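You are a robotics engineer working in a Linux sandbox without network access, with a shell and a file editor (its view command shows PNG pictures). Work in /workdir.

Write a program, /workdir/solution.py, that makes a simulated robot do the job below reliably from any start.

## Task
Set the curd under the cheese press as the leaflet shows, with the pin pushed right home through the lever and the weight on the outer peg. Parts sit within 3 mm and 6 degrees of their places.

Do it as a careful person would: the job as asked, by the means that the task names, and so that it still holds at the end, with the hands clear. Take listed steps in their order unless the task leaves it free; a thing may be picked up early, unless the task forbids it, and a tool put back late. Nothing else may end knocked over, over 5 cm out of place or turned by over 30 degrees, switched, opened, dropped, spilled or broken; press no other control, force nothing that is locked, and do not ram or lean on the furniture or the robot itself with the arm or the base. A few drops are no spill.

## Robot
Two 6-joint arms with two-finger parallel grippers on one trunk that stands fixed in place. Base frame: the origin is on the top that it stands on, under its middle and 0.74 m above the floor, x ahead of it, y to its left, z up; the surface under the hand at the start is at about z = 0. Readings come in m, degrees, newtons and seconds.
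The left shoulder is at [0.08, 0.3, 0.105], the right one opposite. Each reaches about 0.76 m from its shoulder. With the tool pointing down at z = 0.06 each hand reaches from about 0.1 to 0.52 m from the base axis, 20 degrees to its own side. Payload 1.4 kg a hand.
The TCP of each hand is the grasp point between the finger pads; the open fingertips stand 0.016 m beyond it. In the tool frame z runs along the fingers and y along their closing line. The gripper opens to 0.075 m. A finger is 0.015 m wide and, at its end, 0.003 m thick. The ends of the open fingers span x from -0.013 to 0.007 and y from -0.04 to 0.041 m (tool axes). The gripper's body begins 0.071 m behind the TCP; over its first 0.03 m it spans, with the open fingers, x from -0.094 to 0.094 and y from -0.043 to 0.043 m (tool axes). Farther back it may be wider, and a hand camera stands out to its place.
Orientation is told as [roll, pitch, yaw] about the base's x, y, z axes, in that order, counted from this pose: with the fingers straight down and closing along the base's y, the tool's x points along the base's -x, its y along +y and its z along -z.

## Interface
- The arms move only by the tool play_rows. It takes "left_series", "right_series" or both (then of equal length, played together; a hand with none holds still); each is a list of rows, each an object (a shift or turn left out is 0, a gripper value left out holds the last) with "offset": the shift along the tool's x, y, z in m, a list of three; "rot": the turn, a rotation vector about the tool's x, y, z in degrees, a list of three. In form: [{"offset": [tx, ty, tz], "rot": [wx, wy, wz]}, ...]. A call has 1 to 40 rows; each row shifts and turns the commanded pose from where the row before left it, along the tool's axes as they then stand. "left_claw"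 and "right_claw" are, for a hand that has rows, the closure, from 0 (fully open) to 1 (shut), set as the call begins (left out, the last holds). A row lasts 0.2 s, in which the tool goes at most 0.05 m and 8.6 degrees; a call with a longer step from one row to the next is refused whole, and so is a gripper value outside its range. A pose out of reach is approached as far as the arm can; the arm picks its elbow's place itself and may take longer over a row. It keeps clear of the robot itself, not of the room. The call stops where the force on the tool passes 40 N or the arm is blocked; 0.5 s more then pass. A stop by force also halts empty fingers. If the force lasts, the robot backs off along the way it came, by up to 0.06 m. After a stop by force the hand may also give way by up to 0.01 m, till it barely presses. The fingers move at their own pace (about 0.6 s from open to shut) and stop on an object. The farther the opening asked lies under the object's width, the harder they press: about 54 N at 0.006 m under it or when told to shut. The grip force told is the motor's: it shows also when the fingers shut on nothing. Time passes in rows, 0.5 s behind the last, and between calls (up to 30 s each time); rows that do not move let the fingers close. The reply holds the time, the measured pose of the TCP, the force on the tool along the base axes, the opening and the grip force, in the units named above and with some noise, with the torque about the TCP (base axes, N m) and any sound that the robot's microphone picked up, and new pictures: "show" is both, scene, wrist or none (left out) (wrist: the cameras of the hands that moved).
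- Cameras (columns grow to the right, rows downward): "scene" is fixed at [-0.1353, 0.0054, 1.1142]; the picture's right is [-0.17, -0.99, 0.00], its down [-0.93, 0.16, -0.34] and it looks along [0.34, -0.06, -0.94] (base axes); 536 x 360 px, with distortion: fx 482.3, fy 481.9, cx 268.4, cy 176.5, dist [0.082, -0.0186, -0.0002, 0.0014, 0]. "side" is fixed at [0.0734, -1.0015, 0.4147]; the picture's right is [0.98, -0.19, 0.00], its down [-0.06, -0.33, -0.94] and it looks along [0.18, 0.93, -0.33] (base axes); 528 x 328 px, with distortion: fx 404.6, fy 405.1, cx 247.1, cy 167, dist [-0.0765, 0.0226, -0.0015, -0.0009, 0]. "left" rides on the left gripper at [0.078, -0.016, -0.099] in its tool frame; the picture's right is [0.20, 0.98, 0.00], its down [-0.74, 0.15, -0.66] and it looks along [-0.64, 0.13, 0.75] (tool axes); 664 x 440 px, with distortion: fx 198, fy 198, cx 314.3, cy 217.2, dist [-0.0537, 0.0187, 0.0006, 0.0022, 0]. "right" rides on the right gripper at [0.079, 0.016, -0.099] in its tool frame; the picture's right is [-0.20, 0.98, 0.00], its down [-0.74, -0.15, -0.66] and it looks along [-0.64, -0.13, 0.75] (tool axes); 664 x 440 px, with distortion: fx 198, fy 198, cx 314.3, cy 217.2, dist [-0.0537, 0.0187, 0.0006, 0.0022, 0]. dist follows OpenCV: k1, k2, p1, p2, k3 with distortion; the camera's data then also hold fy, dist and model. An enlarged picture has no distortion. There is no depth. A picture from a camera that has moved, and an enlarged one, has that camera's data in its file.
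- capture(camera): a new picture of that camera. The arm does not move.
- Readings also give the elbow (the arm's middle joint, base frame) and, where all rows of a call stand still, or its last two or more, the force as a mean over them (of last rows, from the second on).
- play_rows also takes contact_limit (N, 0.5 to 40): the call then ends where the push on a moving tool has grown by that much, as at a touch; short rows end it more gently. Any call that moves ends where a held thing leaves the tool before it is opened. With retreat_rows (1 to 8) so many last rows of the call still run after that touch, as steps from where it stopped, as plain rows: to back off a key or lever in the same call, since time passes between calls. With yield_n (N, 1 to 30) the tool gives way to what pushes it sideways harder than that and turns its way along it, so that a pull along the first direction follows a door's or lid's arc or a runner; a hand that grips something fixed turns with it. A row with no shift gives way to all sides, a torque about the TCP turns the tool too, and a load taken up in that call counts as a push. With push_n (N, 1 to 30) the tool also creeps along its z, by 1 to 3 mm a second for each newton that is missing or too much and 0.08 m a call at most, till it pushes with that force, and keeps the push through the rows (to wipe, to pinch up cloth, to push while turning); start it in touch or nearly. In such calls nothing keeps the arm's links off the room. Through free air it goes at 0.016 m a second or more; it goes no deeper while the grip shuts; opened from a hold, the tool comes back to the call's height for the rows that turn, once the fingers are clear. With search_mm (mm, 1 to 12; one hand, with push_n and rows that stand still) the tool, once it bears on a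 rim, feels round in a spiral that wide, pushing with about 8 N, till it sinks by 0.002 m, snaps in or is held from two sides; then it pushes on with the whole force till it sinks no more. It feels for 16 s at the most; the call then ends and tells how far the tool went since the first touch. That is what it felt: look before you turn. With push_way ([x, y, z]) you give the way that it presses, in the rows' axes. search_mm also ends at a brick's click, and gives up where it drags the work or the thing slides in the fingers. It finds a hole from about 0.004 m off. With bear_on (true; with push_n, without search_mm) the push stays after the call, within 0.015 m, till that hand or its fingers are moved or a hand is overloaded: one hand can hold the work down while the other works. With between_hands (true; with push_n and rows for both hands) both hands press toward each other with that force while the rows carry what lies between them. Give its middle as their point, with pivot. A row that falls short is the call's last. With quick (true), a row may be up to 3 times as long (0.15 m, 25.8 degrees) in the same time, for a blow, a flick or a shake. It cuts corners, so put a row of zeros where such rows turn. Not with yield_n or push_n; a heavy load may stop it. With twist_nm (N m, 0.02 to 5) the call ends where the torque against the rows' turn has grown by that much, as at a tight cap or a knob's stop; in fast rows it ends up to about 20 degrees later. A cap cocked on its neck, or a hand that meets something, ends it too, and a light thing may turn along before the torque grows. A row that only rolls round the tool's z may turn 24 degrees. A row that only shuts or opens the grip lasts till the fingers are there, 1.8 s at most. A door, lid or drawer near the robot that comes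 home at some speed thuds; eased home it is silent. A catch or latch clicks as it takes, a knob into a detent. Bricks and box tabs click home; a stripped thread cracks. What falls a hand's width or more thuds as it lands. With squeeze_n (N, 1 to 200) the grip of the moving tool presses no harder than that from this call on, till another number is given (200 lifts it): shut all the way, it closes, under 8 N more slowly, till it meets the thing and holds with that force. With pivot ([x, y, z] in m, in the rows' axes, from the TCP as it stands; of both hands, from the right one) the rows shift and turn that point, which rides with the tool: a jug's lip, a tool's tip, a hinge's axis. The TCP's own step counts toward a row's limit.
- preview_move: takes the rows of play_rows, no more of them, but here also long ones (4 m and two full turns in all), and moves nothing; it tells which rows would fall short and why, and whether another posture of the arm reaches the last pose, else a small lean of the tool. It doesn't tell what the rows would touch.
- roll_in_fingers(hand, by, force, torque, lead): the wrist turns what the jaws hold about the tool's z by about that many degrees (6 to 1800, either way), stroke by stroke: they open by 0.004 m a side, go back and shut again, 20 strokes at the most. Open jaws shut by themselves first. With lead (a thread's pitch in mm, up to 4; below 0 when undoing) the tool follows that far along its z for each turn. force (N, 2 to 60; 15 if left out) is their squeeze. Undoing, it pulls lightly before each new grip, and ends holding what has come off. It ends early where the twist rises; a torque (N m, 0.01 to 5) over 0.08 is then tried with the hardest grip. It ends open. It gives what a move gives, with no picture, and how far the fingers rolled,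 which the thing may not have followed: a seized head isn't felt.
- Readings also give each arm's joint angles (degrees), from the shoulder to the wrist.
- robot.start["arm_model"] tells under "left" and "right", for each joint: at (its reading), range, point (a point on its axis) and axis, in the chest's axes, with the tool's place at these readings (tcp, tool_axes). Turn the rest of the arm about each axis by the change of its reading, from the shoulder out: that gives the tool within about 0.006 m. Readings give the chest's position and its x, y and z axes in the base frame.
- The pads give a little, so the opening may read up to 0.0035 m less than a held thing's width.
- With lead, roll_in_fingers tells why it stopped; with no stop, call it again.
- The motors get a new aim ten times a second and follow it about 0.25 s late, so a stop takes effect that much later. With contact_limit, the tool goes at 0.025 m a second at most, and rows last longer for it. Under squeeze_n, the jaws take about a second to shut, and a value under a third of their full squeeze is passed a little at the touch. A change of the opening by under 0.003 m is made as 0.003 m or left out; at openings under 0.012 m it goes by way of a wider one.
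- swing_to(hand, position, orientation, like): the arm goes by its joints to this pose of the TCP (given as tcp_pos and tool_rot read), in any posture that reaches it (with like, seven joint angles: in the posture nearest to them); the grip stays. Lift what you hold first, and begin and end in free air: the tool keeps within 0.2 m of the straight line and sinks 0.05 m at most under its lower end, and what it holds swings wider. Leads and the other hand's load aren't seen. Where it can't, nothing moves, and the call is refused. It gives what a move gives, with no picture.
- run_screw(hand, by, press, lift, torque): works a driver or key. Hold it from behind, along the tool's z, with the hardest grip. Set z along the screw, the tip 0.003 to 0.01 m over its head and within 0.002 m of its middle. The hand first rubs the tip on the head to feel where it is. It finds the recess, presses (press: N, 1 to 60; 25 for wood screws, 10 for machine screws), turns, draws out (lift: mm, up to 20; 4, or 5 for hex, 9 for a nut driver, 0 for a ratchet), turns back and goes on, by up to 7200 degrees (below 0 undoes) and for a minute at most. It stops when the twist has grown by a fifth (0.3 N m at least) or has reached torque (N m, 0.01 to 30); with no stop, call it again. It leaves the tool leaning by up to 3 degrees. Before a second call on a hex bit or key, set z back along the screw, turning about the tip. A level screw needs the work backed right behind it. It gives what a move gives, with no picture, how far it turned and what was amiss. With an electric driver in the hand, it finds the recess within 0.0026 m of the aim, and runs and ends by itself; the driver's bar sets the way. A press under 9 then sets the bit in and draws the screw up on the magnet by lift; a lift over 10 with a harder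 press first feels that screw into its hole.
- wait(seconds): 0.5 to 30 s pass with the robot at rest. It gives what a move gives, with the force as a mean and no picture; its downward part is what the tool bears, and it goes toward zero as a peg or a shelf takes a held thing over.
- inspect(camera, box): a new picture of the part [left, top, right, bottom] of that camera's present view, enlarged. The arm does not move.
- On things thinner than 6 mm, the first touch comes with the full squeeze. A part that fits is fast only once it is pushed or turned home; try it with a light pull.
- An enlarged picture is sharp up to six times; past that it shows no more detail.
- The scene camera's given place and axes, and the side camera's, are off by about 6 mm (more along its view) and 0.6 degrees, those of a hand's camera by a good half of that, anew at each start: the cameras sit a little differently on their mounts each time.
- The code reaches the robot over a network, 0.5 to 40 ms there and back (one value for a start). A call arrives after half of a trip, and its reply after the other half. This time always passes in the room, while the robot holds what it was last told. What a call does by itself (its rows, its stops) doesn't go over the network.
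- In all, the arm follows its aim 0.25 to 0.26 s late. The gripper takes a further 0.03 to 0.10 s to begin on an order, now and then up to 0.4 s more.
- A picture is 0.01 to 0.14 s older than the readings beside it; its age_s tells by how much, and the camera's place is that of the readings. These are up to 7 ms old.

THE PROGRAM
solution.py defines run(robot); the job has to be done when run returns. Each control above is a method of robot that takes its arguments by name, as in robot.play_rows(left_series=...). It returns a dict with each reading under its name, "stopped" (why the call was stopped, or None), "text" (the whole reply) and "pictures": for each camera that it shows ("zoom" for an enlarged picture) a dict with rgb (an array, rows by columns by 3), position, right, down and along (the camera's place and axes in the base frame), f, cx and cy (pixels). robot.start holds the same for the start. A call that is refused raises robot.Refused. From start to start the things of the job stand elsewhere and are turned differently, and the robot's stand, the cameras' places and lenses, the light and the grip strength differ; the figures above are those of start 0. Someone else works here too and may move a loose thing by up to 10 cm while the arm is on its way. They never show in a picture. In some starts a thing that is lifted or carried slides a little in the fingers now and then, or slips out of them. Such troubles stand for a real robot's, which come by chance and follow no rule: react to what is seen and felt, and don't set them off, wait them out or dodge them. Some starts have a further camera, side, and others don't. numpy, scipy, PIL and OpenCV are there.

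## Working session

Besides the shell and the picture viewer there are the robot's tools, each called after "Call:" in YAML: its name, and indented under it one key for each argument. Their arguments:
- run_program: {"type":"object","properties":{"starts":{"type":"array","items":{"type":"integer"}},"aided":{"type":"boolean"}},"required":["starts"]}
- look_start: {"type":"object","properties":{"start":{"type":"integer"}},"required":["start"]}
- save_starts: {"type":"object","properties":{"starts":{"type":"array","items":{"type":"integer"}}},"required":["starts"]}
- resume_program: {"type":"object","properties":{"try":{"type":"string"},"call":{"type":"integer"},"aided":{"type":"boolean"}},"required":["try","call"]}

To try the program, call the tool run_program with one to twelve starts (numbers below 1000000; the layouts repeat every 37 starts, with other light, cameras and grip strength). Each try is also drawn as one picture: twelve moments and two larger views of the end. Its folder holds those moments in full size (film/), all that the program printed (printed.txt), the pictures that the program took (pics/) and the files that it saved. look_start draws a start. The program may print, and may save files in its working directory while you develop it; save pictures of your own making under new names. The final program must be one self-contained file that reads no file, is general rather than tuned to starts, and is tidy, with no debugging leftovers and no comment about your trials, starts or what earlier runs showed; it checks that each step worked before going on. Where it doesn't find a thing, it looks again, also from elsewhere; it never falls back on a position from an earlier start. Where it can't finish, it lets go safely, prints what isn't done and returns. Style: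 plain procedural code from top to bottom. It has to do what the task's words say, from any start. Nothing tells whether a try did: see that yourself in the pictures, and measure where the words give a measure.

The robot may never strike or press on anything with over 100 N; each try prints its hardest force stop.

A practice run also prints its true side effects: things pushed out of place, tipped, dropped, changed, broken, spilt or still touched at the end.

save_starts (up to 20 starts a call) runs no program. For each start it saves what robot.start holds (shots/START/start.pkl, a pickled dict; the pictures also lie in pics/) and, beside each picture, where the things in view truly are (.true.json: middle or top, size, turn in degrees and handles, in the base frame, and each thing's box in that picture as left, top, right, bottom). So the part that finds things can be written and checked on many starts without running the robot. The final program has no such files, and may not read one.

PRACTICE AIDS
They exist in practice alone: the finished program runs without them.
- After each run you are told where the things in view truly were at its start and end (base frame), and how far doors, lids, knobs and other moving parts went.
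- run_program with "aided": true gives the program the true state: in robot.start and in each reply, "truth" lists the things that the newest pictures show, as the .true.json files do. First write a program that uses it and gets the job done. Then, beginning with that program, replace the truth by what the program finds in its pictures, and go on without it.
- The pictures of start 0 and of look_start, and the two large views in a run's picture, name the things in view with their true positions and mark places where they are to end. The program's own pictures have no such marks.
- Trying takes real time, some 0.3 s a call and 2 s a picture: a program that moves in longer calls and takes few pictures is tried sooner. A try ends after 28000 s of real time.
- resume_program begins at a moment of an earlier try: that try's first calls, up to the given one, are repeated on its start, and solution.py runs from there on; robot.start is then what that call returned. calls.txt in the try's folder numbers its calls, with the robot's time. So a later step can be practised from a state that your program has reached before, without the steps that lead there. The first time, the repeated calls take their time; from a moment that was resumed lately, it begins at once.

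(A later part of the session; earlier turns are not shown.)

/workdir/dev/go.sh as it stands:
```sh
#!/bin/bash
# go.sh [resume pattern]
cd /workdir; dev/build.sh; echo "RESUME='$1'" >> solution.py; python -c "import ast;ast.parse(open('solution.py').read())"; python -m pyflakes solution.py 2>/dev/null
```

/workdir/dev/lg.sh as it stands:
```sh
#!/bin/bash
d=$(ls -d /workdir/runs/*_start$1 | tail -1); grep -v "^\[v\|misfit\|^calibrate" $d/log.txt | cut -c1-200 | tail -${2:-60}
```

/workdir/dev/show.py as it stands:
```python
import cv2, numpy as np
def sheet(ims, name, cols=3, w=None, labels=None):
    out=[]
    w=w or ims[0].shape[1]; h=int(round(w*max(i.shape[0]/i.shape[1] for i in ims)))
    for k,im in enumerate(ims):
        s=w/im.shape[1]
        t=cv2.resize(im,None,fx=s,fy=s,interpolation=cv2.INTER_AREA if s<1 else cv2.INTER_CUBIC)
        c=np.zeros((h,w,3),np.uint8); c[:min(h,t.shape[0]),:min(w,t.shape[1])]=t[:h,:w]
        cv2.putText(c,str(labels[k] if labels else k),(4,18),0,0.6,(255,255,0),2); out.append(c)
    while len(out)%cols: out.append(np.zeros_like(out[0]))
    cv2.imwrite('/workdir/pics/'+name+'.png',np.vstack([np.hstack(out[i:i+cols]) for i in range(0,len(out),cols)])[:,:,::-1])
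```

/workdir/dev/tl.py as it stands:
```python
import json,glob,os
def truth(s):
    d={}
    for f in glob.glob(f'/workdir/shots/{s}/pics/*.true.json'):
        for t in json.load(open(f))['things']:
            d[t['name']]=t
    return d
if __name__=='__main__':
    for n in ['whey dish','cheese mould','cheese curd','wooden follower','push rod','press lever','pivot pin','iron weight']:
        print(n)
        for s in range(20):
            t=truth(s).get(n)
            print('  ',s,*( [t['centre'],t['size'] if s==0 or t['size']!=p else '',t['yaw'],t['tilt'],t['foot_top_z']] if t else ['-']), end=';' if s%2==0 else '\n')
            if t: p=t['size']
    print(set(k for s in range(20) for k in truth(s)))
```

```bash
cd /workdir && cat src/j_steps.py src/y_debug.py; cat dev/build.sh dev/t_plan.py dev/sn.py sn.py 2>/dev/null; grep choose dev/log.txt | head -62
```

```text
# ---------------------------------------------------------------- the steps

def approach(cell, arm, name, spot):
    """Bring the open hand over a part and look at it, until it lies as expected. Gives the tool pose for taking it."""
    if arm["gap"] > opening(name):
        set_fingers(cell, arm, opening(name))
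    for looks in range(6):
        there = looks > 0 and look_again(cell, arm, name)
        before, arm["aim"] = arm["aim"], plan_take(cell, arm, name, spot, looks > 0)
        if there and miss(arm["aim"], before) < 16 * MM:
            return arm["aim"]
        travel(cell, arm, joints_for(arm, arm["aim"] @ shift(-STANDOFF * Z)))
        set_fingers(cell, arm, opening(name))
    raise Trouble(f"the {name} is never where it is expected")


def take(cell, arm, name, spot):
    tool = approach(cell, arm, name, spot)
    settle(cell, arm, tool @ shift(-0.035 * Z), 0.8 * MM)
    if feel_to(cell, arm, tool, 14, 0.005) < 4 * MM:
        set_fingers(cell, arm, 0, PARTS[name]["squeeze"])
    say("closed", name, arm["gap"], np.round(gap_between(tool_pose(arm), tool) * UNITS, 1))  #dbg
    if not holds(arm, name):
        set_fingers(cell, arm, opening(name))
        withdraw(cell, arm)
        raise Trouble(f"the fingers did not close on the {name} as they should")
    grip = inverse(tool_pose(arm)) @ cell["things"].pop(name)
    grip[1, 3] = (inverse(tool) @ tool_pose(arm) @ grip)[1, 3]
    arm.update(held=name, grip=grip, load=PARTS[name]["mass"])
    expect_free(cell, glide(cell, arm, shift(0.04 * Z) @ tool, 0.008))
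    measure_grip(cell, arm)


def least_turn(arm, frame):
    """The tool pose that gives the held part this pose, but for its spin, with the least turn of the tool."""
    spins = turn(2, np.arange(0, 0.1 if arm["held"] == "lever" else 360, 0.25) * DEG)
    tools = frame @ spins @ inverse(arm["grip"])
    return tools[(tools[:, :3, :3] * tool_pose(arm)[:3, :3]).sum((1, 2)).argmax()]


def let_go(cell, arm):
    name = arm["held"]
    cell["things"][name] = tool_pose(arm) @ arm["grip"]
    set_fingers(cell, arm, opening(name))
    arm.update(held=None, load=0)
    withdraw(cell, arm)


def set_down(cell, arm, spot):
    """Put the held part down on the table: at the spot if that can be, else wherever it goes best."""
    name, frame = arm["held"], tool_pose(arm) @ arm["grip"]
    options = [] if spot is None else [(3, spot)]
    options += [(0, free) for free in free_spots(cell, name, resting_lies(name, frame))[:25]]
    options += [(-5, free) for free in free_spots(cell, name, lying(name, pose(frame[:3, :3]), spins=ANY_WAY))[:10]]
    best = -np.inf, None, None
    for bonus, free in options:
        ratings, tools = on_table_ratings(cell, arm, name, free, inverse(arm["grip"])[None])
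        rating = ratings.max() + bonus - np.linalg.norm(free[:3, 3] - frame[:3, 3])
        best = max(best, (rating, free, tools[0, ratings.argmax()]), key=lambda option: option[0])
    rating, spot, arm["aim"] = best
    if spot is None:
        raise Trouble(f"there is no place to put the {name} down")
    travel(cell, arm, joints_for(arm, shift(0.03 * Z) @ arm["aim"]))
    measure_grip(cell, arm)
    tool = least_turn(arm, spot)
    settle(cell, arm, shift(0.015 * Z) @ tool, 1.5 * MM)
    feel_to(cell, arm, shift(-0.5 * MM * Z) @ tool, 8)
    let_go(cell, arm)
    cell["relays"] += 1


def slide_in(cell, arm, name, aside):
    """Line the held part up with its seat by sight, and slide it in. Tells if it got there; if not, it is drawn back."""
    seat = sight_host(cell, arm, PARTS[name]["host"]) @ PARTS[name]["seat"]
    measure_grip(cell, arm)
    entry, out, tool = PARTS[name]["entry"], way_out(name, seat), least_turn(arm, seat)
    sight = seat[:3, 3] + entry * out - (tool_pose(arm) @ camera_mount(arm))[:3, 3]
    tool = shift(aside * unit(sight - out * (sight @ out))) @ tool
    short = held_back(name, inverse(arm["grip"])[None])[0]
    settle(cell, arm, shift(out * (entry + 4 * MM)) @ tool, 0.5 * MM)
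    inside = False
    try:
        feel_to(cell, arm, shift(out * short) @ tool, 20 if name == "pin" else 12)
        measure_grip(cell, arm)
        height, beside, tilt = seat_error(name, seat, tool_pose(arm) @ arm["grip"])
        say("inside", name, np.round([(height - short) * 1000, beside * 1000, tilt / DEG], 1))  #dbg
        inside = height - short < max(3 * MM, 0.2 * entry) and beside < 5 * MM and tilt < 6 * DEG
    finally:
        if not inside:
            glide(cell, arm, shift(out * (entry + HOVER)) @ tool, 0.008)
    return inside


def push_pin(cell, arm, force):
    """Push the pin's head up to the post with the shut fingertips."""
    seat = seat_of(cell, "pin")
    out, tools = way_out("pin", seat), seat @ SPINS["pin"] @ PUSHES[:, None]
    back = seat_error("pin", seat, cell["things"]["pin"])[0] + 0.02
    routes = np.stack([shift(out * step) @ tools for step in (-0.005, back / 2, back)], 2)
    scores = rate_routes(cell, arm, "pin", routes, tools[..., 2, 2] < 0.3) - 3 * miss(tools, tool_pose(arm))
    if scores.max() == -np.inf:
        raise Trouble("the pin's head is out of reach")
    tool = arm["aim"] = tools.reshape(-1, 4, 4)[scores.argmax()]
    set_fingers(cell, arm, 0)
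    travel(cell, arm, joints_for(arm, shift(out * back) @ tool))
    tool = press_offset(cell, arm)[0] @ tool
    settle(cell, arm, shift(out * (back - 0.008)) @ tool, MM)
    stopped = glide(cell, arm, shift(-0.018 * out) @ tool, 0.002, contact_limit=force)
    say("push", np.round(gap_between(tool_pose(arm), tool) * UNITS, 1), arm["force"], stopped and stopped[:90])  #dbg
    glide(cell, arm, shift(out * 0.03) @ tool, 0.008)
    set_fingers(cell, arm, OPEN)


def is_seated(cell, arm, name):
    """Look whether a part sits in its place."""
    sight_placed(cell, arm, name)
    if name not in cell["things"]:
        return False
    height, beside, tilt = seat_error(name, seat_of(cell, name), cell["things"][name])
    say("seated", name, np.round([height * 1000, beside * 1000, tilt / DEG], 1))  #dbg
    return -8 * MM < height < 2.5 * MM and beside < 3 * MM and tilt < (1.6 if name == "dish" else 3.5) * DEG


def put_in(cell, arm, name):
    """Carry the held part to its seat, slide it in and let go."""
    ratings, tools = seat_ratings(cell, arm, name, inverse(arm["grip"])[None])
    say("seat", round(ratings.max(), 2))  #dbg
    if ratings.max() == -np.inf:
        raise Trouble(f"the {name} cannot be put in as it is held")
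    arm["aim"] = tools[0, ratings.argmax()]
    travel(cell, arm, joints_for(arm, shift(way_out(name, seat_of(cell, name)) * (PARTS[name]["entry"] + HOVER)) @ arm["aim"]))
    if not any(slide_in(cell, arm, name, aside * MM) for aside in (0, 0, 2.5, -2.5, 5, -5)):
        cell["upset"] = True
        raise Trouble(f"the {name} does not go in")
    let_go(cell, arm)
    if name == "pin":
        push_pin(cell, arm, 20)


def review(cell, arm):
    """Look at the topmost fitted part from two sides if need be; while it is amiss, take it off the list."""
    while cell["fitted"]:
        name = cell["fitted"][-1]
        frame = seat_of(cell, name)
        middle = carry(frame, [BODIES[name]["middle"]])[0]
        options = lookouts(cell, arm, middle, 0.15, 0.3)[:40]
        eyes = (true_frames(arm, options)[-1] @ camera_mount(arm))[:, :3, 3]
        shown = np.array([in_sight(eye, carry(frame, BODIES[name]["skin"]), thing_solids(cell, [name])).mean() for eye in eyes])
        for _ in range(min(2, len(options))):
            best = shown.argmax()
            travel(cell, arm, options[best])
            if is_seated(cell, arm, name):
                return
            shown *= np.where(np.linalg.norm(eyes - eyes[best], axis=1) < 0.08, 0.3, 1)
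        cell["fitted"].pop()


def pin_in_hole(cell):
    height, beside, tilt = seat_error("pin", seat_of(cell, "pin"), cell["things"]["pin"])
    return height < 0.04 and beside < 6 * MM and tilt < 12 * DEG


def next_step(cell):
    """Bring the next part to its seat, or to where it can be better taken from."""
    name = list(PARTS)[len(cell["fitted"])]
    say("=====", name)  #dbg
    if name not in cell["things"]:
        survey(cell)
    if name not in cell["things"]:
        look_around(cell, name)
    if name == "pin" and pin_in_hole(cell):
        arm = min(ready_arms(cell), key=parked)
        push_pin(cell, arm, 35)
    else:
        arm, spot = choose_move(cell, name)
        make_way(cell, arm)
        checkpoint(cell, name)  #dbg
        take(cell, arm, name, spot)
        if spot is not None:
            return set_down(cell, arm, spot)
        put_in(cell, arm, name)
    cell["fitted"].append(name)
    if not is_seated(cell, arm, name):
        cell["upset"] = True
        raise Trouble(f"the {name} does not seem to sit right")
    cell["relays"] = 0


def recover(cell):
    """After a trouble: empty the hands, and check the press if something may have been disturbed."""
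    for arm in cell["arms"].values():
        name = arm["held"]
        if arm["aim"] is not None:
            arm["failed"].append(arm["aim"])
            arm["aim"] = None
        if name:
            set_fingers(cell, arm, 0, PARTS[name]["squeeze"])
        if name and holds(arm, name):
            set_down(cell, arm, None)
        elif name:
            arm.update(held=None, load=0)
            cell.update({"upset": True, "lost at": tool_pose(arm)[:3, 3] * (1, 1, 0)})
            cell["empty"].pop(name, None)
            if np.linalg.norm((tool_pose(arm) @ arm["grip"] - seat_of(cell, name))[:3, 3]) < PARTS[name]["entry"] + 0.03:
                cell["fitted"].append(name)
    if cell["upset"] and ready_arms(cell):
        arm = min(ready_arms(cell), key=parked)
        make_way(cell, arm)
        set_fingers(cell, arm, OPEN)
        review(cell, arm)
    cell["upset"] = False


def set_up(robot):
    arms = {hand: dict(hand=hand, errors=USUAL_ERRORS, calibrated=False, sightings=[], held=None, load=0, aim=None, failed=[])
            for hand in HANDS}
    cell = {"robot": robot, "arms": arms, "scene": camera_pose(robot.start["pictures"]["scene"]), "dice": np.random.default_rng(0),
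            "things": {}, "walls": [], "fitted": [], "empty": {}, "lost at": 0.3 * X, "relays": 0, "upset": False}
    note_readings(cell, robot.start)
    for arm in arms.values():
        play_joints(cell, arm, [lift_toward_ready(arm["q"], 1), READY])
    return cell


def work(cell):
    if "press" not in cell["things"]:
        survey(cell)
    for arm in reversed(cell["arms"].values()):
        if not arm["sightings"]:
            make_way(cell, arm)
            calibrate(cell, arm)
    while len(cell["fitted"]) < len(PARTS):
        next_step(cell)


def run(robot):
    cell = set_up(robot) if not RESUME else resume(robot)
    cell["robot"] = Counted(robot) if not RESUME else cell["robot"]  #dbg
    for attempt in range(12):
        try:
            if attempt:
                recover(cell)
            work(cell)
            break
        except (Trouble, robot.Refused) as trouble:
            say("TROUBLE", trouble)  #dbg
            print("Trouble:", trouble)
    for arm in cell["arms"].values():
        park(cell, arm)
    say("END", cell["fitted"])  #dbg


import pickle, time  #dbg
UNITS = np.array([1e3] * 3 + [1 / DEG] * 3)  #dbg
SNAPS = [0]  #dbg
np.set_printoptions(suppress=True, linewidth=200)  #dbg
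def say(*a):  #dbg
    with open("log.txt", "a") as f: print(*a, file=f)  #dbg
def snap(tag, view, things, **more):  #dbg
    SNAPS[0] += 1  #dbg
    pickle.dump(dict({k: view[k] for k in ("rgb", "f", "centre", "at", "hiders")}, things=dict(things), **more), open(f"v{SNAPS[0]:03d}_{tag}.pkl", "wb"))  #dbg
    say(f"[v{SNAPS[0]:03d}_{tag}]")  #dbg
import glob  #dbg
class Counted:  #dbg
    def __init__(s, r, n=0): s.r = r; s.n = n; s.start = r.start; s.Refused = r.Refused  #dbg
    def __getattr__(s, k):  #dbg
        def f(**a):  #dbg
            out = getattr(s.r, k)(**a); s.n += 1  #dbg
            t = [l for l in out["text"].split("\n") if not l.startswith(("left_", "right_", "chest", "t:", "left joints", "right joints")) and "cx and cy" not in l]  #dbg
            if t and "changed by as much" not in t[0]: say("TEXT", s.n + 2, k, t)  #dbg
            return out  #dbg
        return f  #dbg
def checkpoint(cell, tag):  #dbg
    n = cell["robot"].n + 2  #dbg
    pickle.dump(dict({k: v for k, v in cell.items() if k != "robot"}, start=cell["robot"].start, n=n - 2), open(f"cp{n:03d}_{tag}.pkl", "wb")); say("checkpoint", n, tag)  #dbg
def resume(robot):  #dbg
    cell = pickle.load(open(glob.glob("/workdir/runs/" + RESUME)[0], "rb"))  #dbg
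    cell["robot"] = Counted(robot, cell.pop("n")); cell["robot"].start = cell.pop("start"); note_readings(cell, robot.start)  #dbg
    return cell  #dbg
#!/bin/bash
# build.sh [extra dev file ...]
cd /workdir; cat src/[a-y]_*.py "$@" > solution.py
from load import *
def say(*a):
    if a[0]=='choose': print('   ',*a[1:],'%.0fs'%(time.time()-t0))
for s in map(int,sys.argv[1:]):
    cell=pickle.load(open(f'/tmp/cell{s}.pkl','rb')); cell.update(walls=placed(WALLS,shift(cell['things']['press'][:3,3])),relays=0,dice=np.random.default_rng(0)); print(s)
    for a in cell['arms'].values(): a.update(calibrated=True,failed=[])
    for n in PARTS:
        cell['things'][n]=tidy_pose(n,cell['things'][n]); cell['relays']=0
        for k in range(3):
            t0=time.time()
            try: arm,spot=choose_move(cell,n)
            except Trouble: break
            if spot is None: break
            cell['things'][n]=spot; cell['relays']+=1
        cell['things'][n]=seat_of(cell,n)
from load import *
# sn.py start[:k] cols width pattern...
a=sys.argv[1].split(':'); d=rundir(a[0],int(a[1]) if len(a)>1 else -1); fs=[f for p in sys.argv[4:] for f in sorted(glob.glob(f'{d}/v*{p}*.pkl'))]
sheet([snapim(f) for f in fs],'a',cols=int(sys.argv[2]),w=int(sys.argv[3]),labels=[f.split('/')[-1][1:-4] for f in fs])
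choose dish [5.53 -inf] 6.53 left None
choose dish [5.3  4.31] 6.3 left None
choose mould [5.11 5.78] 6.78 right None
choose mould [5.08 5.79] 6.79 right None
choose curd [5.18 4.85] 6.18 left None
choose curd [5.02 5.49] 6.49 right None
choose follower [-inf 5.44] 6.44 right None
choose follower [4.83 5.31] 6.31 right None
choose rod [5.   4.69] 6.0 left None
choose rod [-inf 5.98] 6.98 right None
choose lever [-inf -inf] 5.38 right [ 460. -315.   11.   -0.   -0. -140.]
choose lever [-inf 5.38] 7.38 right None
choose lever [-inf -inf] 5.06 right [135.  67.  11.   0.   0. -80.]
choose lever [4.82 5.06] 7.06 right None
choose pin [-inf  4.3] 5.3 right None
choose weight [-inf 5.63] 6.63 right None
choose pin [-inf 4.68] 5.68 right None
choose dish [5.56 5.46] 6.56 left None
choose weight [-inf 5.84] 6.84 right None
choose dish [5.1  5.18] 6.18 left None
choose mould [5.42 5.7 ] 6.7 right None
choose curd [ 4.9 -inf] 5.9 left None
choose mould [5.47 5.8 ] 6.8 right None
choose curd [5.31 4.27] 6.31 left None
choose follower [5.4  5.83] 6.83 right None
choose rod [-inf 5.92] 6.92 right None
choose lever [-inf 4.23] 5.23 right None
choose pin [-inf -inf] -inf left None
choose weight [-inf 5.82] 6.82 right None
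choose dish [5.27 5.14] 6.27 left None
choose mould [5.08 5.67] 6.67 right None
choose curd [4.95 4.38] 5.95 left None
choose follower [4.58 5.83] 6.83 right None
choose rod [-inf  4.2] 5.2 right None
choose lever [-inf -inf] 5.13 right [ 129.  -98.   11.   -0.   -0. -160.]
choose lever [4.2  5.13] 7.13 right None
choose pin [-inf  5.6] 6.6 right None
choose weight [-inf 5.86] 6.86 right None
choose dish [5.26 5.12] 6.26 left None
choose mould [5.62 -inf] 6.62 left None
choose curd [5.26 4.98] 6.26 left None
choose follower [-inf 5.93] 6.93 right None
choose rod [5.16 5.97] 6.97 right None
choose lever [-inf 4.45] 5.45 right None
choose pin [-inf -inf] 5.23 right [ 436. -208.   10.   66.   78.  -59.]
choose pin [3.92 5.23] 7.23 right None
choose follower [-inf -inf] -inf left None
choose weight [3.56 5.87] 6.87 right None
choose dish [5.62 -inf] 6.62 left None
choose rod [5.98 5.97] 6.98 left None
choose mould [4.59 -inf] 5.59 left None
choose lever [-inf 4.05] 5.05 right None
choose curd [5.53 5.72] 6.72 right None
choose pin [-inf 5.41] 6.41 right None
choose weight [-inf 5.87] 6.87 right None
choose follower [4.78 4.83] 5.83 right None
choose dish [5.33 -inf] 6.33 left None
choose mould [5.09 5.32] 6.32 right None
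choose rod [5.98 5.91] 6.98 left None
choose curd [5.06 5.75] 6.75 right None
choose lever [4.62 5.04] 6.04 right None
choose pin [4.68 5.04] 6.04 right None
```

```bash
cd /workdir && cat dev/load.py; dev/go.sh; tail -3 solution.py
```

```text
import glob, pickle, sys, time
for _f in sorted(glob.glob('/workdir/src/[a-y]_*.py')): exec(compile(open(_f).read(), _f, 'exec'))
from show import sheet
from tl import truth
np.set_printoptions(precision=2,suppress=True,linewidth=170)
def draw(v, shape, frame, others=[], scale=1, img=None, col=(0,255,0)):
    im = cv2.resize(v['rgb'], None, fx=scale, fy=scale, interpolation=cv2.INTER_CUBIC) if img is None else img
    _, u, n, w = outline(v, shape, frame, others)
    for a, b, s in zip(u, n, w):
        p = (a + 0.5) * scale - 0.5; t = np.array([b[1], -b[0]]) * 1.5
        cv2.line(im, tuple(np.round((p - t) * 8).astype(int)), tuple(np.round((p + t) * 8).astype(int)), col if s==1 else (0, 200, 255), 1, cv2.LINE_AA, 3)
    return im
def mask(v, solids, img=None):
    H,W=v['rgb'].shape[:2]; u=grid(np.arange(H),np.arange(W))[:,::-1]; r=rays_through(v,u); e=v['at'][:3,3]
    d=np.array([ray_depth(s,e,r) for s in solids]); m=np.where(np.isfinite(d.min(0)),d.argmin(0)+1,0).reshape(H,W)
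    im=(v['rgb'] if img is None else img).copy(); b=(m!=np.roll(m,1,0))|(m!=np.roll(m,1,1)); im[b]=(0,255,0); return im
def start(s): return pickle.load(open(f'/workdir/shots/{s}/start.pkl','rb'))
def snapv(f):
    d=pickle.load(open(f,'rb')); v=make_view(dict(rgb=d['rgb'],f=d['f'],cx=d['centre'][0],cy=d['centre'][1]),d['at'],d['hiders']); return d,v
def rundir(s,k=-1): return sorted(glob.glob(f'/workdir/runs/*_start{s}'))[k]
def snapim(f,scale=1):
    d,v=snapv(f); img=cv2.resize(v['rgb'],None,fx=scale,fy=scale,interpolation=cv2.INTER_CUBIC)
    for n,T in d['things'].items():
        if T is not None: draw(v,BODIES[n],T,thing_solids(d,[n]),scale=scale,img=img)
    return img
    cell["robot"] = Counted(robot, cell.pop("n")); cell["robot"].start = cell.pop("start"); note_readings(cell, robot.start)  #dbg
    return cell  #dbg
RESUME=''
```

Call:
run_program:
  starts: [0,1,6,8]

```text
start 0: the program ran to its end; ended at 558 s after 395 calls; force stops 0; side effects: none; picture: runs/016_start0/film.png
truly, at the start (base frame, m): whey dish middle [0.366, 0.279, 0.011], turned 107.0 degrees; cheese mould middle [0.405, -0.037, 0.035], turned 160.0 degrees; cheese curd middle [0.247, 0.169, 0.031], turned 98.0 degrees; wooden follower middle [0.09, -0.454, 0.018], turned 125.0 degrees; push rod middle [0.137, -0.185, 0.022], turned -126.0 degrees; press lever middle [0.446, -0.326, 0.035], turned -69.0 degrees; pivot pin middle [0.318, -0.195, 0.01], turned -40.0 degrees; iron weight middle [0.284, -0.349, 0.023], turned -163.0 degrees; lever rest middle [0.447, -0.328, 0.007], turned -69.0 degrees; pin rest middle [0.3, -0.275, 0.014], turned -90.0 degrees; rod rest middle [0.205, -0.365, 0.01], turned -90.0 degrees; curd slate middle [0.208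, 0.183, 0.004], turned -63.0 degrees; ripening cheese middle [0.6, -0.415, 0.034], turned -90.0 degrees; leaflet middle [0.589, 0.1, 0.133], turned -85.0 degrees; ripening cheese middle [0.6, -0.49, 0.034], turned -90.0 degrees; ripening slats middle [0.6, -0.49, 0.007], turned -90.0 degrees
truly, at the end (base frame, m): whey dish middle [0.249, -0.035, 0.031], turned 62.0 degrees; cheese mould middle [0.249, -0.035, 0.059], turned -155.0 degrees; cheese curd middle [0.249, -0.036, 0.048], turned 133.0 degrees; wooden follower middle [0.249, -0.034, 0.09], turned -144.0 degrees; push rod middle [0.249, -0.034, 0.116], turned -51.0 degrees; press lever middle [0.25, -0.053, 0.158], turned -90.0 degrees; pivot pin middle [0.243, 0.055, 0.15], turned -90.0 degrees; iron weight middle [0.249, -0.156, 0.182], turned -89.0 degrees
Trouble: the curd does not go in

start 1: the program ran to its end; ended at 287 s after 144 calls; force stops 0; side effects: none; picture: runs/016_start1/film.png
truly, at the start (base frame, m): whey dish middle [0.131, 0.133, 0.011], turned 6.0 degrees; cheese mould middle [0.154, -0.115, 0.035], turned -61.0 degrees; cheese curd middle [0.209, 0.368, 0.029], turned -110.0 degrees; wooden follower middle [0.158, -0.308, 0.018], turned 152.0 degrees; push rod middle [0.172, -0.003, 0.022], turned 17.0 degrees; press lever middle [0.461, -0.301, 0.035], turned -83.0 degrees; pivot pin middle [0.327, -0.314, 0.01], turned -24.0 degrees; iron weight middle [0.359, -0.448, 0.023], turned 143.0 degrees; lever rest middle [0.461, -0.304, 0.007], turned -83.0 degrees; pin rest middle [0.35, -0.225, 0.014], turned -90.0 degrees; rod rest middle [0.255, -0.315, 0.01], turned -90.0 degrees; curd slate middle [0.262, 0.363, 0.004], turned -90.0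 degrees; ripening cheese middle [0.65, -0.365, 0.034], turned -90.0 degrees; ripening cheese middle [0.65, -0.44, 0.034], turned -90.0 degrees; ripening slats middle [0.65, -0.44, 0.007], turned -90.0 degrees; leaflet middle [0.612, 0.062, 0.133], turned -87.0 degrees
truly, at the end (base frame, m): whey dish middle [0.3, 0.015, 0.031], turned -69.0 degrees; cheese mould middle [0.301, 0.015, 0.059], turned 104.0 degrees; cheese curd middle [0.3, 0.015, 0.048], turned 113.0 degrees; wooden follower middle [0.158, -0.308, 0.018], turned 152.0 degrees; push rod middle [0.172, -0.003, 0.022], turned 17.0 degrees; press lever middle [0.461, -0.301, 0.035], turned -83.0 degrees; pivot pin middle [0.327, -0.314, 0.01], turned -24.0 degrees; iron weight middle [0.359, -0.448, 0.023], turned 143.0 degrees
Trouble: the dish does not seem to sit right
Trouble: the curd does not seem to sit right
Trouble: the follower cannot be taken as it lies
Trouble: the follower cannot be taken as it lies
Trouble: the follower cannot be taken as it lies
Trouble: the follower cannot be taken as it lies
Trouble: the follower cannot be taken as it lies
Trouble: the follower cannot be taken as it lies
Trouble: the follower cannot be taken as it lies
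Trouble: the follower cannot be taken as it lies
Trouble: the follower cannot be taken as it lies
Trouble: the follower cannot be taken as it lies

start 6: the program ran to its end; ended at 470 s after 269 calls; force stops 0; side effects: none; picture: runs/016_start6/film.png
truly, at the start (base frame, m): whey dish middle [0.449, 0.037, 0.011], turned -89.0 degrees; cheese mould middle [0.13, 0.085, 0.035], turned 124.0 degrees; cheese curd middle [0.357, 0.29, 0.031], turned -113.0 degrees; wooden follower middle [0.128, -0.117, 0.018], turned 20.0 degrees; push rod middle [0.498, -0.229, 0.022], turned 50.0 degrees; press lever middle [0.426, -0.384, 0.035], turned -87.0 degrees; pivot pin middle [0.271, -0.228, 0.01], turned 117.0 degrees; iron weight middle [0.258, -0.461, 0.023], turned -45.0 degrees; curd slate middle [0.377, 0.308, 0.004], turned -119.0 degrees; pin rest middle [0.35, -0.275, 0.014], turned -90.0 degrees; lever rest middle [0.442, -0.398, 0.007], turned -83.0 degrees; rod rest middle [0.255, -0.365, 0.01], turned -90.0 degrees; ripening cheese middle [0.65, -0.415, 0.034], turned -90.0 degrees; ripening cheese middle [0.65, -0.49, 0.034], turned -90.0 degrees; ripening slats middle [0.65, -0.49, 0.007], turned -90.0 degrees; leaflet middle [0.643, 0.052, 0.133], turned -88.0 degrees
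truly, at the end (base frame, m): whey dish middle [0.3, -0.036, 0.031], turned -59.0 degrees; cheese mould middle [0.3, -0.036, 0.059], turned 109.0 degrees; cheese curd middle [0.3, -0.038, 0.048], turned -114.0 degrees; wooden follower middle [0.3, -0.035, 0.09], turned 66.0 degrees; push rod middle [0.3, -0.034, 0.116], turned 80.0 degrees; press lever middle [0.3, -0.054, 0.158], turned -90.0 degrees; pivot pin middle [0.271, -0.228, 0.01], turned 117.0 degrees; iron weight middle [0.258, -0.461, 0.023], turned -45.0 degrees
Trouble: stopped in row 7 (right hand): the held thing left the tool; the commanded pose is now the measured one
Trouble: the pin cannot be taken as it lies
Trouble: the pin cannot be taken as it lies
Trouble: the pin cannot be taken as it lies
Trouble: the pin cannot be taken as it lies
Trouble: the pin cannot be taken as it lies
Trouble: the pin cannot be taken as it lies
Trouble: the pin cannot be taken as it lies
Trouble: the pin cannot be taken as it lies
Trouble: the pin cannot be taken as it lies
Trouble: the pin cannot be taken as it lies
Trouble: the pin cannot be taken as it lies

start 8: the program ran to its end; ended at 689 s after 389 calls; force stops 0; side effects: none; picture: runs/016_start8/film.png
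truly, at the start (base frame, m): whey dish middle [0.425, 0.091, 0.011], turned 168.0 degrees; cheese mould middle [0.361, 0.232, 0.035], turned 133.0 degrees; cheese curd middle [0.252, 0.223, 0.024], turned 126.0 degrees; wooden follower middle [0.314, -0.404, 0.018], turned -28.0 degrees; push rod middle [0.416, -0.127, 0.022], turned -67.0 degrees; press lever middle [0.445, -0.297, 0.035], turned -90.0 degrees; pivot pin middle [0.289, -0.217, 0.01], turned 177.0 degrees; iron weight middle [0.328, -0.315, 0.023], turned -113.0 degrees; lever rest middle [0.445, -0.3, 0.007], turned -90.0 degrees; curd slate middle [0.275, 0.345, 0.004], turned -90.0 degrees; rod rest middle [0.255, -0.315, 0.01], turned -90.0 degrees; pin rest middle [0.247, -0.223, 0.014], turned -99.0 degrees; ripening cheese middle [0.65, -0.365, 0.034], turned -90.0 degrees; ripening cheese middle [0.65, -0.44, 0.034], turned -90.0 degrees; ripening slats middle [0.65, -0.44, 0.007], turned -90.0 degrees; leaflet middle [0.63, 0.08, 0.133], turned -87.0 degrees
truly, at the end (base frame, m): whey dish middle [0.3, 0.015, 0.031], turned 32.0 degrees; cheese mould middle [0.299, 0.016, 0.059], turned -126.0 degrees; cheese curd middle [0.298, 0.016, 0.048], turned 163.0 degrees; wooden follower middle [0.299, 0.017, 0.09], turned 77.0 degrees; push rod middle [0.298, 0.016, 0.116], turned -37.0 degrees; press lever middle [0.299, -0.002, 0.158], turned -91.0 degrees; pivot pin middle [0.266, 0.102, 0.054], turned -104.0 degrees; iron weight middle [0.486, -0.132, 0.023], turned -41.0 degrees
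Trouble: stopped in row 10 (left hand): the held thing left the tool; the commanded pose is now the measured one
Trouble: the lever does not seem to sit right
Trouble: the right arm does not get where it should
Trouble: stopped in row 25 (left hand): the held thing left the tool; the commanded pose is now the measured one
Trouble: the pin does not seem to sit right
Trouble: the lever is no longer in its place
Trouble: the pin cannot be taken as it lies
Trouble: the pin cannot be taken as it lies
Trouble: the pin cannot be taken as it lies
Trouble: the pin cannot be taken as it lies
Trouble: the pin cannot be taken as it lies
Trouble: the pin cannot be taken as it lies
```

```bash
cd /workdir && dev/lg.sh 8 400 | grep -v "^settle\|^press " | cut -c1-150 | sed -n 1,250p
```

```text
feet [-1.4  7.1 -0.  -0.   0.  -0.7] 0.81
survey {'leaflet': 0.65, 'cheeses': 0.69, 'dish': 0.92, 'curd': 0.9, 'lever': 0.8, 'follower': 0.84, 'pin': 0.7, 'slate': 0.88, 'weight': 0.89, 'mould
errors [ 0.24 -0.02 -0.06  1.94  1.98 -1.24 -0.    0.03  0.01  0.27  0.68  0.45 -0.12  3.82 -3.05  0.19  0.25  0.21  5.94  3.19 -1.03 -0.07 -0.19  0.0
errors [ 0.2  -0.31  0.05 -0.71  1.02  3.38  0.    0.05  0.02  0.2   0.44  0.45 -0.66 -1.64 -5.02  0.11 -0.    0.06 -2.64 -0.88 -1.17  0.09 -0.22  0.0
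===== dish
choose dish [5.2  5.12] 6.2 left None
checkpoint 52 dish
plan dish left 5.2 [-36.  37.  77.  53. -16. -52.]
look dish 0.07 [-9.8 11.8 14.5 -5.  -5.1  0. ] [414.7 104.5  25. ]
search near dish 0.88
plan dish left 5.14 [-35.  35.  82.  51. -16. -52.]
look dish 0.82 [ 0.4 -0.1  0.6 -0.2  1.4  0. ] [444.1   7.8  10.5]
plan dish left 5.14 [-35.  35.  82.  51. -16. -52.]
feel [-0.5 -0.1 -0.6 -0.1 -0.  -0.2] [-2.7  1.1  1.5] None
closed dish 0.0043 [-0.3  0.7  0.4 -0.1  0.1  0.1]
grip dish 0.5 [ 1.3  1.1  0.1  0.8 -1.2  0.1] 0.0043
seat 2.35
grip dish 0.61 [-0.1 -0.1  1.5 -0.   0.8  0. ] 0.0043
feel [-0.5 -0.1 -1.3  0.  -0.1  0. ] [-0.7 -0.4  0.9] None
grip dish 0.61 [ 1.1  0.5  0.3  0.6 -1.3  0.1] 0.0043
inside dish [1.2 1.4 1.5]
placed dish 0.55 0.62 [ 0.5 -0.5  0.3 -0.6 -1.  -0. ]
seated dish [0.3 0.7 1.1]
===== mould
choose mould [5.54 -inf] 6.54 left None
checkpoint 79 mould
plan mould left 5.54 [  5.  11. 113.  59.  19. -87.]
look mould 0.95 [-0.6  0.2  0.6 -0.2  0.1 -0.2] [360.2 232.7  35.2]
plan mould left 5.53 [  6.  11. 113.  59.  19. -87.]
feel [ 0.1 -0.9 -1.2 -0.   0.6  0.1] [-0.2  0.9  1.4] None
closed mould 0.0598 [-0.1 -0.3 -0.6 -0.   0.5 -0.1]
grip mould 0.75 [ 0.2  0.6  2.1 -0.4 -0.2 -0.2] 0.0598
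seat 2.78
host dish 0.51 [ 0.1  0.1 -0.  -0.   0.   0. ]
grip mould 0.84 [ 2.6 -0.1 -1.   0.5  1.6  0.2] 0.0594
feel [ 0.7 -0.1 -1.3  0.1  0.   0.1] [ 0.9 -2.3  0.6] None
grip mould 0.88 [ 0.1 -0.  -0.   0.1  0.1  0. ] 0.0594
inside mould [1.4 0.6 0.1]
placed mould 0.65 0.88 [-0.  -0.1 -0.5  0.7  0.9 -0. ]
seated mould [-0.5  0.1  1.1]
===== curd
choose curd [5.24 4.98] 6.24 left None
checkpoint 104 curd
plan curd left 5.24 [ 15. -17. 147.  52.  29. -93.]
look curd 0.98 [-0.3  0.7  1.6  0.9 -0.6 -0. ] [251.  224.   25.5]
plan curd left 5.24 [ 16. -17. 146.  52.  29. -93.]
feel [-0.2  0.7 -1.  -0.  -0.2  0. ] [-0.4  0.4  3. ] None
closed curd 0.0446 [-0.3  2.6 -0.9  0.3 -0.3 -0.1]
grip curd 0.81 [ 1.5 -0.3  1.3  0.1  1.  -0. ] 0.0446
seat 2.45
TEXT 115 play_rows ['stopped in row 10 (left hand): the held thing left the tool; the commanded pose is now the measured one']
TROUBLE stopped in row 10 (left hand): the held thing left the tool; the commanded pose is now the measured one
placed mould 0.58 0.7 [ 0.3 -0.2 -0.7  1.1  1.  -0. ]
seated mould [-0.7  0.3  1.5]
===== curd
TEXT 122 play_rows ["left hand out of reach, approached as far as the arm can: row 7 (row 7: the arm can't take that pose from this posture; short by 
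survey {'leaflet': 0.57, 'cheeses': 0.7, 'dish': 0.92, 'curd': 0.9, 'lever': 0.76, 'follower': 0.86, 'pin': 0.69, 'slate': 0.88, 'weight': 0.88, 'moul
choose curd [5.25 4.92] 6.25 left None
checkpoint 129 curd
plan curd left 5.25 [-16. -19. 137.  48.  13.  39.]
look curd 0.92 [-0.6  0.2  0.6  0.3  0.1 -0. ] [255.3 226.3  24.4]
plan curd left 5.25 [-16. -19. 137.  49.  13.  39.]
feel [ 0.4  0.2 -1.3  0.2  0.  -0. ] [2.7 0.6 2.3] None
closed curd 0.0443 [-0.4 -0.2 -1.   0.4 -0.  -0.2]
grip curd 0.86 [ 0.5  0.2 -0.4  0.   0.1  0.1] 0.0443
seat 2.32
host mould 0.72 [-0.1  0.3 -0.1 -0.  -0.  -0. ]
grip curd 0.82 [ 0.1  0.1 -0.   0.1  0.1  0.1] 0.0443
feel [ 1.4 -0.8  0.9 -0.2 -0.3  0.1] [ 3.8 -4.4  0.2] None
grip curd 0.78 [ 0.2 -0.1 -0.1  0.3  0.2 -0. ] 0.0443
inside curd [-0.8  2.2  0.5]
placed curd 0.31 0.98 [-1.  -0.2 -0.   0.2 -0.1 -0. ]
seated curd [-0.   1.1  0.2]
===== follower
choose follower [-inf 5.93] 6.93 right None
checkpoint 157 follower
plan follower right 5.93 [-23.  -7. 131.  34.   0.   8.]
look follower 0.95 [-3.1  0.3  1.7 -0.1  0.5  0. ] [ 311.2 -403.7   19.7]
plan follower right 5.93 [-23.  -8. 131.  34.   0.   8.]
feel [ 0.8 -0.3 -2.2  0.1 -0.   0.1] [0.4 0.6 2.4] None
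feel [ 0.2 -0.2  0.4  0.1 -0.  -0. ] [-0.3  0.9  2.4] None
closed follower 0.023 [-1.1  0.1  1.  -0.1 -0.1  0. ]
grip follower 0.91 [ 0.1  0.8  0.  -0.2  0.3  0.1] 0.023
seat 2.87
host mould 0.79 [0.1 0.3 0.1 0.  0.2 0. ]
grip follower 0.95 [ 0.2  0.  -0.2 -0.2  0.1  0.1] 0.023
feel [ 0.3 -1.2 -1.2 -0.2  0.2  0.2] [3.  3.1 2.3] None
grip follower 0.92 [ 0.2  0.  -0.2 -0.   0.1  0. ] 0.023
inside follower [1.4 1.1 0.1]
placed follower 0.63 0.91 [-1.3 -0.2  1.1 -0.8 -0.2  0. ]
seated follower [1.1 1.3 0.8]
===== rod
choose rod [5.2  5.97] 6.97 right None
checkpoint 185 rod
plan rod right 5.97 [ 25.  18. 101.  39.  -4.  -3.]
look rod 0.67 [-0.9  0.1  0.3  0.1 -0.3 -0. ] [ 416.1 -127.    21.9]
plan rod right 5.97 [ 25.  18. 102.  39.  -4.  -3.]
feel [-0.4 -0.4  0.3 -0.2  0.   0.5] [ 1.1 -0.5  1.6] None
closed rod 0.023 [-1.6 -0.3  1.5  0.1 -0.   0.7]
grip rod 0.97 [ 0.3  0.8 -0.4 -0.5 -0.2  0.2] 0.023
seat 2.98
host follower 0.89 [ 0.2  0.5  0.2 -0.1  0.  -0. ]
grip rod 0.86 [-0.   0.   0.  -0.1  0.1  0. ] 0.023
feel [-0.3  0.2  0.8  0.1 -0.2 -0. ] [3.8 3.7 2.3] None
grip rod 0.95 [ 0.6  0.1 -0.7 -0.   0.4  0. ] 0.023
inside rod [-0.3  1.2  0.6]
placed rod 0.72 0.94 [ 0.1 -0.4  0.   0.   0.1 -0. ]
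seated rod [0.  0.4 0.1]
===== lever
choose lever [-inf 5.32] 6.32 right None
checkpoint 205 lever
plan lever right 5.32 [ -6.  30.  90.  62. -30. -95.]
look lever 0.76 [-7.5 -0.5 15.2  0.9 -1.5  0.7] [ 441.7 -300.6   36.5]
plan lever right 5.27 [ -7.  27.  92.  63. -31. -96.]
feel [ 0.1 -0.  -1.7  0.1 -0.  -0.1] [ 0.3 -0.1  0.8] None
closed lever 0.0137 [-0.3  0.5 -0.6  0.1 -0.   0.3]
grip lever 0.69 [-2.   1.8  2.2 -0.1 -1.7  0.1] 0.0137
seat 2.85
grip lever 0.76 [ 0.4 -0.  -0.2  0.1  0.3  0.1] 0.0137
feel [ 0.3  0.3 -0.4 -0.3 -0.1  0.2] [4.4 3.7 5.1] None
grip lever 0.76 [-0.1  0.1 -0.6  0.2 -2.2 -0.1] 0.0137
inside lever [5.4 0.5 2.4]
placed lever 0.44 0.69 [-1.9 -0.6  5.8  0.6  2.4 -0. ]
seated lever [5.8 2.  2.4]
TROUBLE the lever does not seem to sit right
placed lever 0.38 0.76 [-1.7  0.  -1.1 -0.6  0.1 -0.4]
seated lever [-1.1  1.7  0.7]
===== pin
choose pin [-inf -inf] 5.21 right [ 369. -385.   10.  123.   22. -111.]
checkpoint 229 pin
plan pin right 4.9 [ 16.  -6. 134.  42. -27. -71.]
look pin 0.74 [-0.9  1.2 -0.8 -0.5  0.2 -1.8] [ 288.3 -217.     7.5]
plan pin right 4.77 [ 16.  -6. 135.  41. -26. -68.]
feel [ 1.8  0.2 -1.2  0.  -0.1 -0.1] [ 0.5 -1.   1.4] None
feel [ 0.7 -0.3  0.8  0.1 -0.2 -0.1] [-3.  -0.6  0.4] None
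closed pin 0.0184 [ 0.1  0.5  0.7  0.1 -0.1  0.2]
grip pin 0.71 [ 0.3  0.6 -1.   0.1  6.3  0.2] 0.0184
grip pin 0.78 [-0.5 -0.   1.9  0.2  3.8  0.4] 0.0184
feel [-0.8  0.1 -1.6 -0.1 -0.2  0.2] [-1.2  0.8  4.8] None
===== pin
choose pin [-inf 5.28] 7.28 right None
checkpoint 247 pin
plan pin right 5.28 [-10.  26.  96.  59.   0. -28.]
look pin 0.67 [ 0.   0.1 -0.4 -0.5  1.1  0.5] [ 357.2 -389.2    9.3]
plan pin right 5.18 [-10.  28.  95.  60.   1. -29.]
feel [ 0.3  0.3 -0.1  0.1 -0.1 -0.1] [ 0.1 -0.5  2.4] None
closed pin 0.0187 [ 0.4  0.5  0.6 -0.  -0.2 -0.1]
grip pin 0.94 [ 0.1  0.5  0.6  0.   2.8 -0.3] 0.0187
seat 2.36
grip pin 0.97 [ 0.3  0.2 -0.4 -0.1 -1.2  0.3] 0.0187
feel [ 0.5  0.2  0.2  0.1 -0.6  0.3] [-2.5 -6.1 -4.2] None
grip pin 0.69 [-5.5  0.   2.3 -0.  65.4 -0. ] 0.0187
inside pin [11.3  5.4 64.8]
grip pin 0.85 [-3.2  1.   7.6 -0.3 -5.2 -0.3] 0.0187
TROUBLE the right arm does not get where it should
grip pin 0.73 [ 1.3 -0.1 -5.2  0.  -7.3  0. ] 0.0187
feel [ 0.1 -3.2 -2.2 -0.3 -0.3  0.3] [-0.1  0.7  5. ] None
feel [-0.  -2.4  1.2 -0.7 -0.   0.2] [0.5 1.1 1.5] None
===== pin
choose pin [-inf -inf] 5.09 left [296. 449.  10. -66.  78.  59.]
checkpoint 279 pin
plan pin left 4.59 [-81.  15. 111.  36.  -7. -15.]
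look pin 0.44 [-3.6  5.1 13.7 -0.1 -0.4 -0.5] [128.7 -73.2  36.6]
search near pin 0.61
plan pin left 4.66 [-78.  30.  89.  58.  -2. -21.]
look pin 0.75 [-2.5  0.6  3.1 -5.9  0.4 -7.7] [136.3 -88.5  12.8]
plan pin left 4.9 [-78.  35.  82.  65.  -1. -14.]
feel [ 0.5 -0.1 -1.5 -0.2 -0.1  0.1] [-0.1 -0.3  2.1] None
closed pin 0.0184 [ 0.4 -0.9  0.6  0.1 -0.1 -0. ]
grip pin 0.95 [-0.2 -0.2  0.6  0.  -0.6  0.3] 0.0184
TEXT 294 play_rows ['heard: thud', 'stopped in row 25 (left hand): the held thing left the tool; the commanded pose is now the measured one']
TROUBLE stopped in row 25 (left hand): the held thing left the tool; the commanded pose is now the measured one
placed lever 0.65 0.67 [-2.4  0.4 -2.6 -0.6 -0.8 -0.5]
seated lever [-2.6  2.4  1.1]
===== pin
survey {'leaflet': 0.57, 'cheeses': 0.7, 'dish': 0.92, 'curd': 0.9, 'lever': 0.76, 'follower': 0.86, 'pin': 0.77, 'slate': 0.87, 'weight': 0.88, 'moul
choose pin [5.33 -inf] 8.33 left None
checkpoint 307 pin
plan pin left 5.33 [ -0.  20. 105.  36. -18. -42.]
look pin 0.79 [-3.1 -4.2  2.3 -0.3 -6.3  0.1] [471.5 336.4  11.9]
plan pin left 5.4 [ -2.  17. 110.  31. -21. -43.]
feel [ 0.  -1.1 -1.2 -0.3  0.4 -0.3] [-2.2 -0.1  1.8] None
closed pin 0.0184 [-0.2 -1.3 -1.  -0.4  0.2 -0.1]
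grip pin 0.84 [-1.3 -0.4  3.8 -0.  26.6 -0. ] 0.0184
seat 2.61
grip pin 0.95 [-0.3  0.4  0.4 -0.1 -1.6 -0. ] 0.0184
feel [ 3.4  2.7 -1.4  1.1 -0.5  0.8] [-10.1   3.5   3.6] None
feel [ 2.5  2.7  0.7  0.7 -1.   1.2] [-11.1   0.7   4.9] None
grip pin 0.86 [-0.8  0.1 -0.1  0.1 -0.8  0.1] 0.0184
inside pin [2.3 2.9 1.1]
TEXT 329 play_rows ['heard: thud']
push [-12.4  -0.4   0.5   0.3  -1.2   0.5] [-8.   3.4  1.2] None
placed pin 0.09 0.75 [-4.4 -6.9 -6.1  0.3 -0.8 -0. ]
seated pin [6.1 8.2 0.9]
TROUBLE the pin does not seem to sit right
placed pin 0.07 0.66 [-1.  -1.1 -0.5  0.1  1.  -0. ]
seated pin [0.5 1.5 1. ]
===== weight
choose weight [3.47 5.82] 8.82 right None
checkpoint 345 weight
plan weight right 5.82 [ -9. -16. 142.  24. -14. -19.]
look weight 0.93 [-2.5  0.7  0.7 -0.2  0.1  0. ] [ 325.8 -314.3   23. ]
plan weight right 5.82 [ -9. -17. 142.  25. -14. -19.]
feel [ 0.3  0.2 -0.3  0.1 -0.1  0.2] [-0.4 -1.   2.7] None
closed weight 0.0443 [ 0.4  1.1  0.4  0.2 -0.2  0.3]
grip weight 0.49 [-10.1  -0.5 -10.5  -0.4   9.8   0.3] 0.0428
seat 2.89
host lever 0.18 [ 0.   0.1  0.1 -0.2 -0.   0. ]
TROUBLE the lever is no longer in its place
grip weight 0.45 [ 12.5   1.4  12.4  -0.3 -26.    0.2] 0.0428
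feel [ -4.5  -3.1 -17.7  -0.8   1.4  -0.2] [-8.  -3.1 -0.3] stopped in row 2 (right hand): the force on the tool changed by as much as was asked; the 
feel [ -4.8  -3.6 -18.6  -0.5   1.   -0.2] [6.5 2.7 3.3] stopped in row 3 (right hand): the force on the tool changed by as much as was asked; the 
placed pin 0.05 0.33 [-13.1 -14.1  -7.1   0.1  -0.7  -0. ]
placed pin 0.04 0.34 [ 8.5  0.2 11.3  0.1 14.5 -0. ]
placed lever 0.2 0.79 [-0.8 -0.8 -0.2  0.3 -0.2 -0.3]
seated lever [-0.2  1.1  0.5]
===== pin
survey {'leaflet': 0.65, 'cheeses': 0.69, 'dish': 0.92, 'curd': 0.9, 'lever': 0.76, 'follower': 0.86, 'pin': 0.54, 'slate': 0.89, 'weight': 0.94, 'mou
choose pin [-inf -inf] -inf left None
TROUBLE the pin cannot be taken as it lies
===== pin
choose pin [-inf -inf] -inf left None
TROUBLE the pin cannot be taken as it lies
===== pin
choose pin [-inf -inf] -inf left None
TROUBLE the pin cannot be taken as it lies
===== pin
choose pin [-inf -inf] -inf left None
TROUBLE the pin cannot be taken as it lies
===== pin
choose pin [-inf -inf] -inf left None
TROUBLE the pin cannot be taken as it lies
===== pin
choose pin [-inf -inf] -inf left None
TROUBLE the pin cannot be taken as it lies
END ['dish', 'mould', 'curd', 'follower', 'rod', 'lever']
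```

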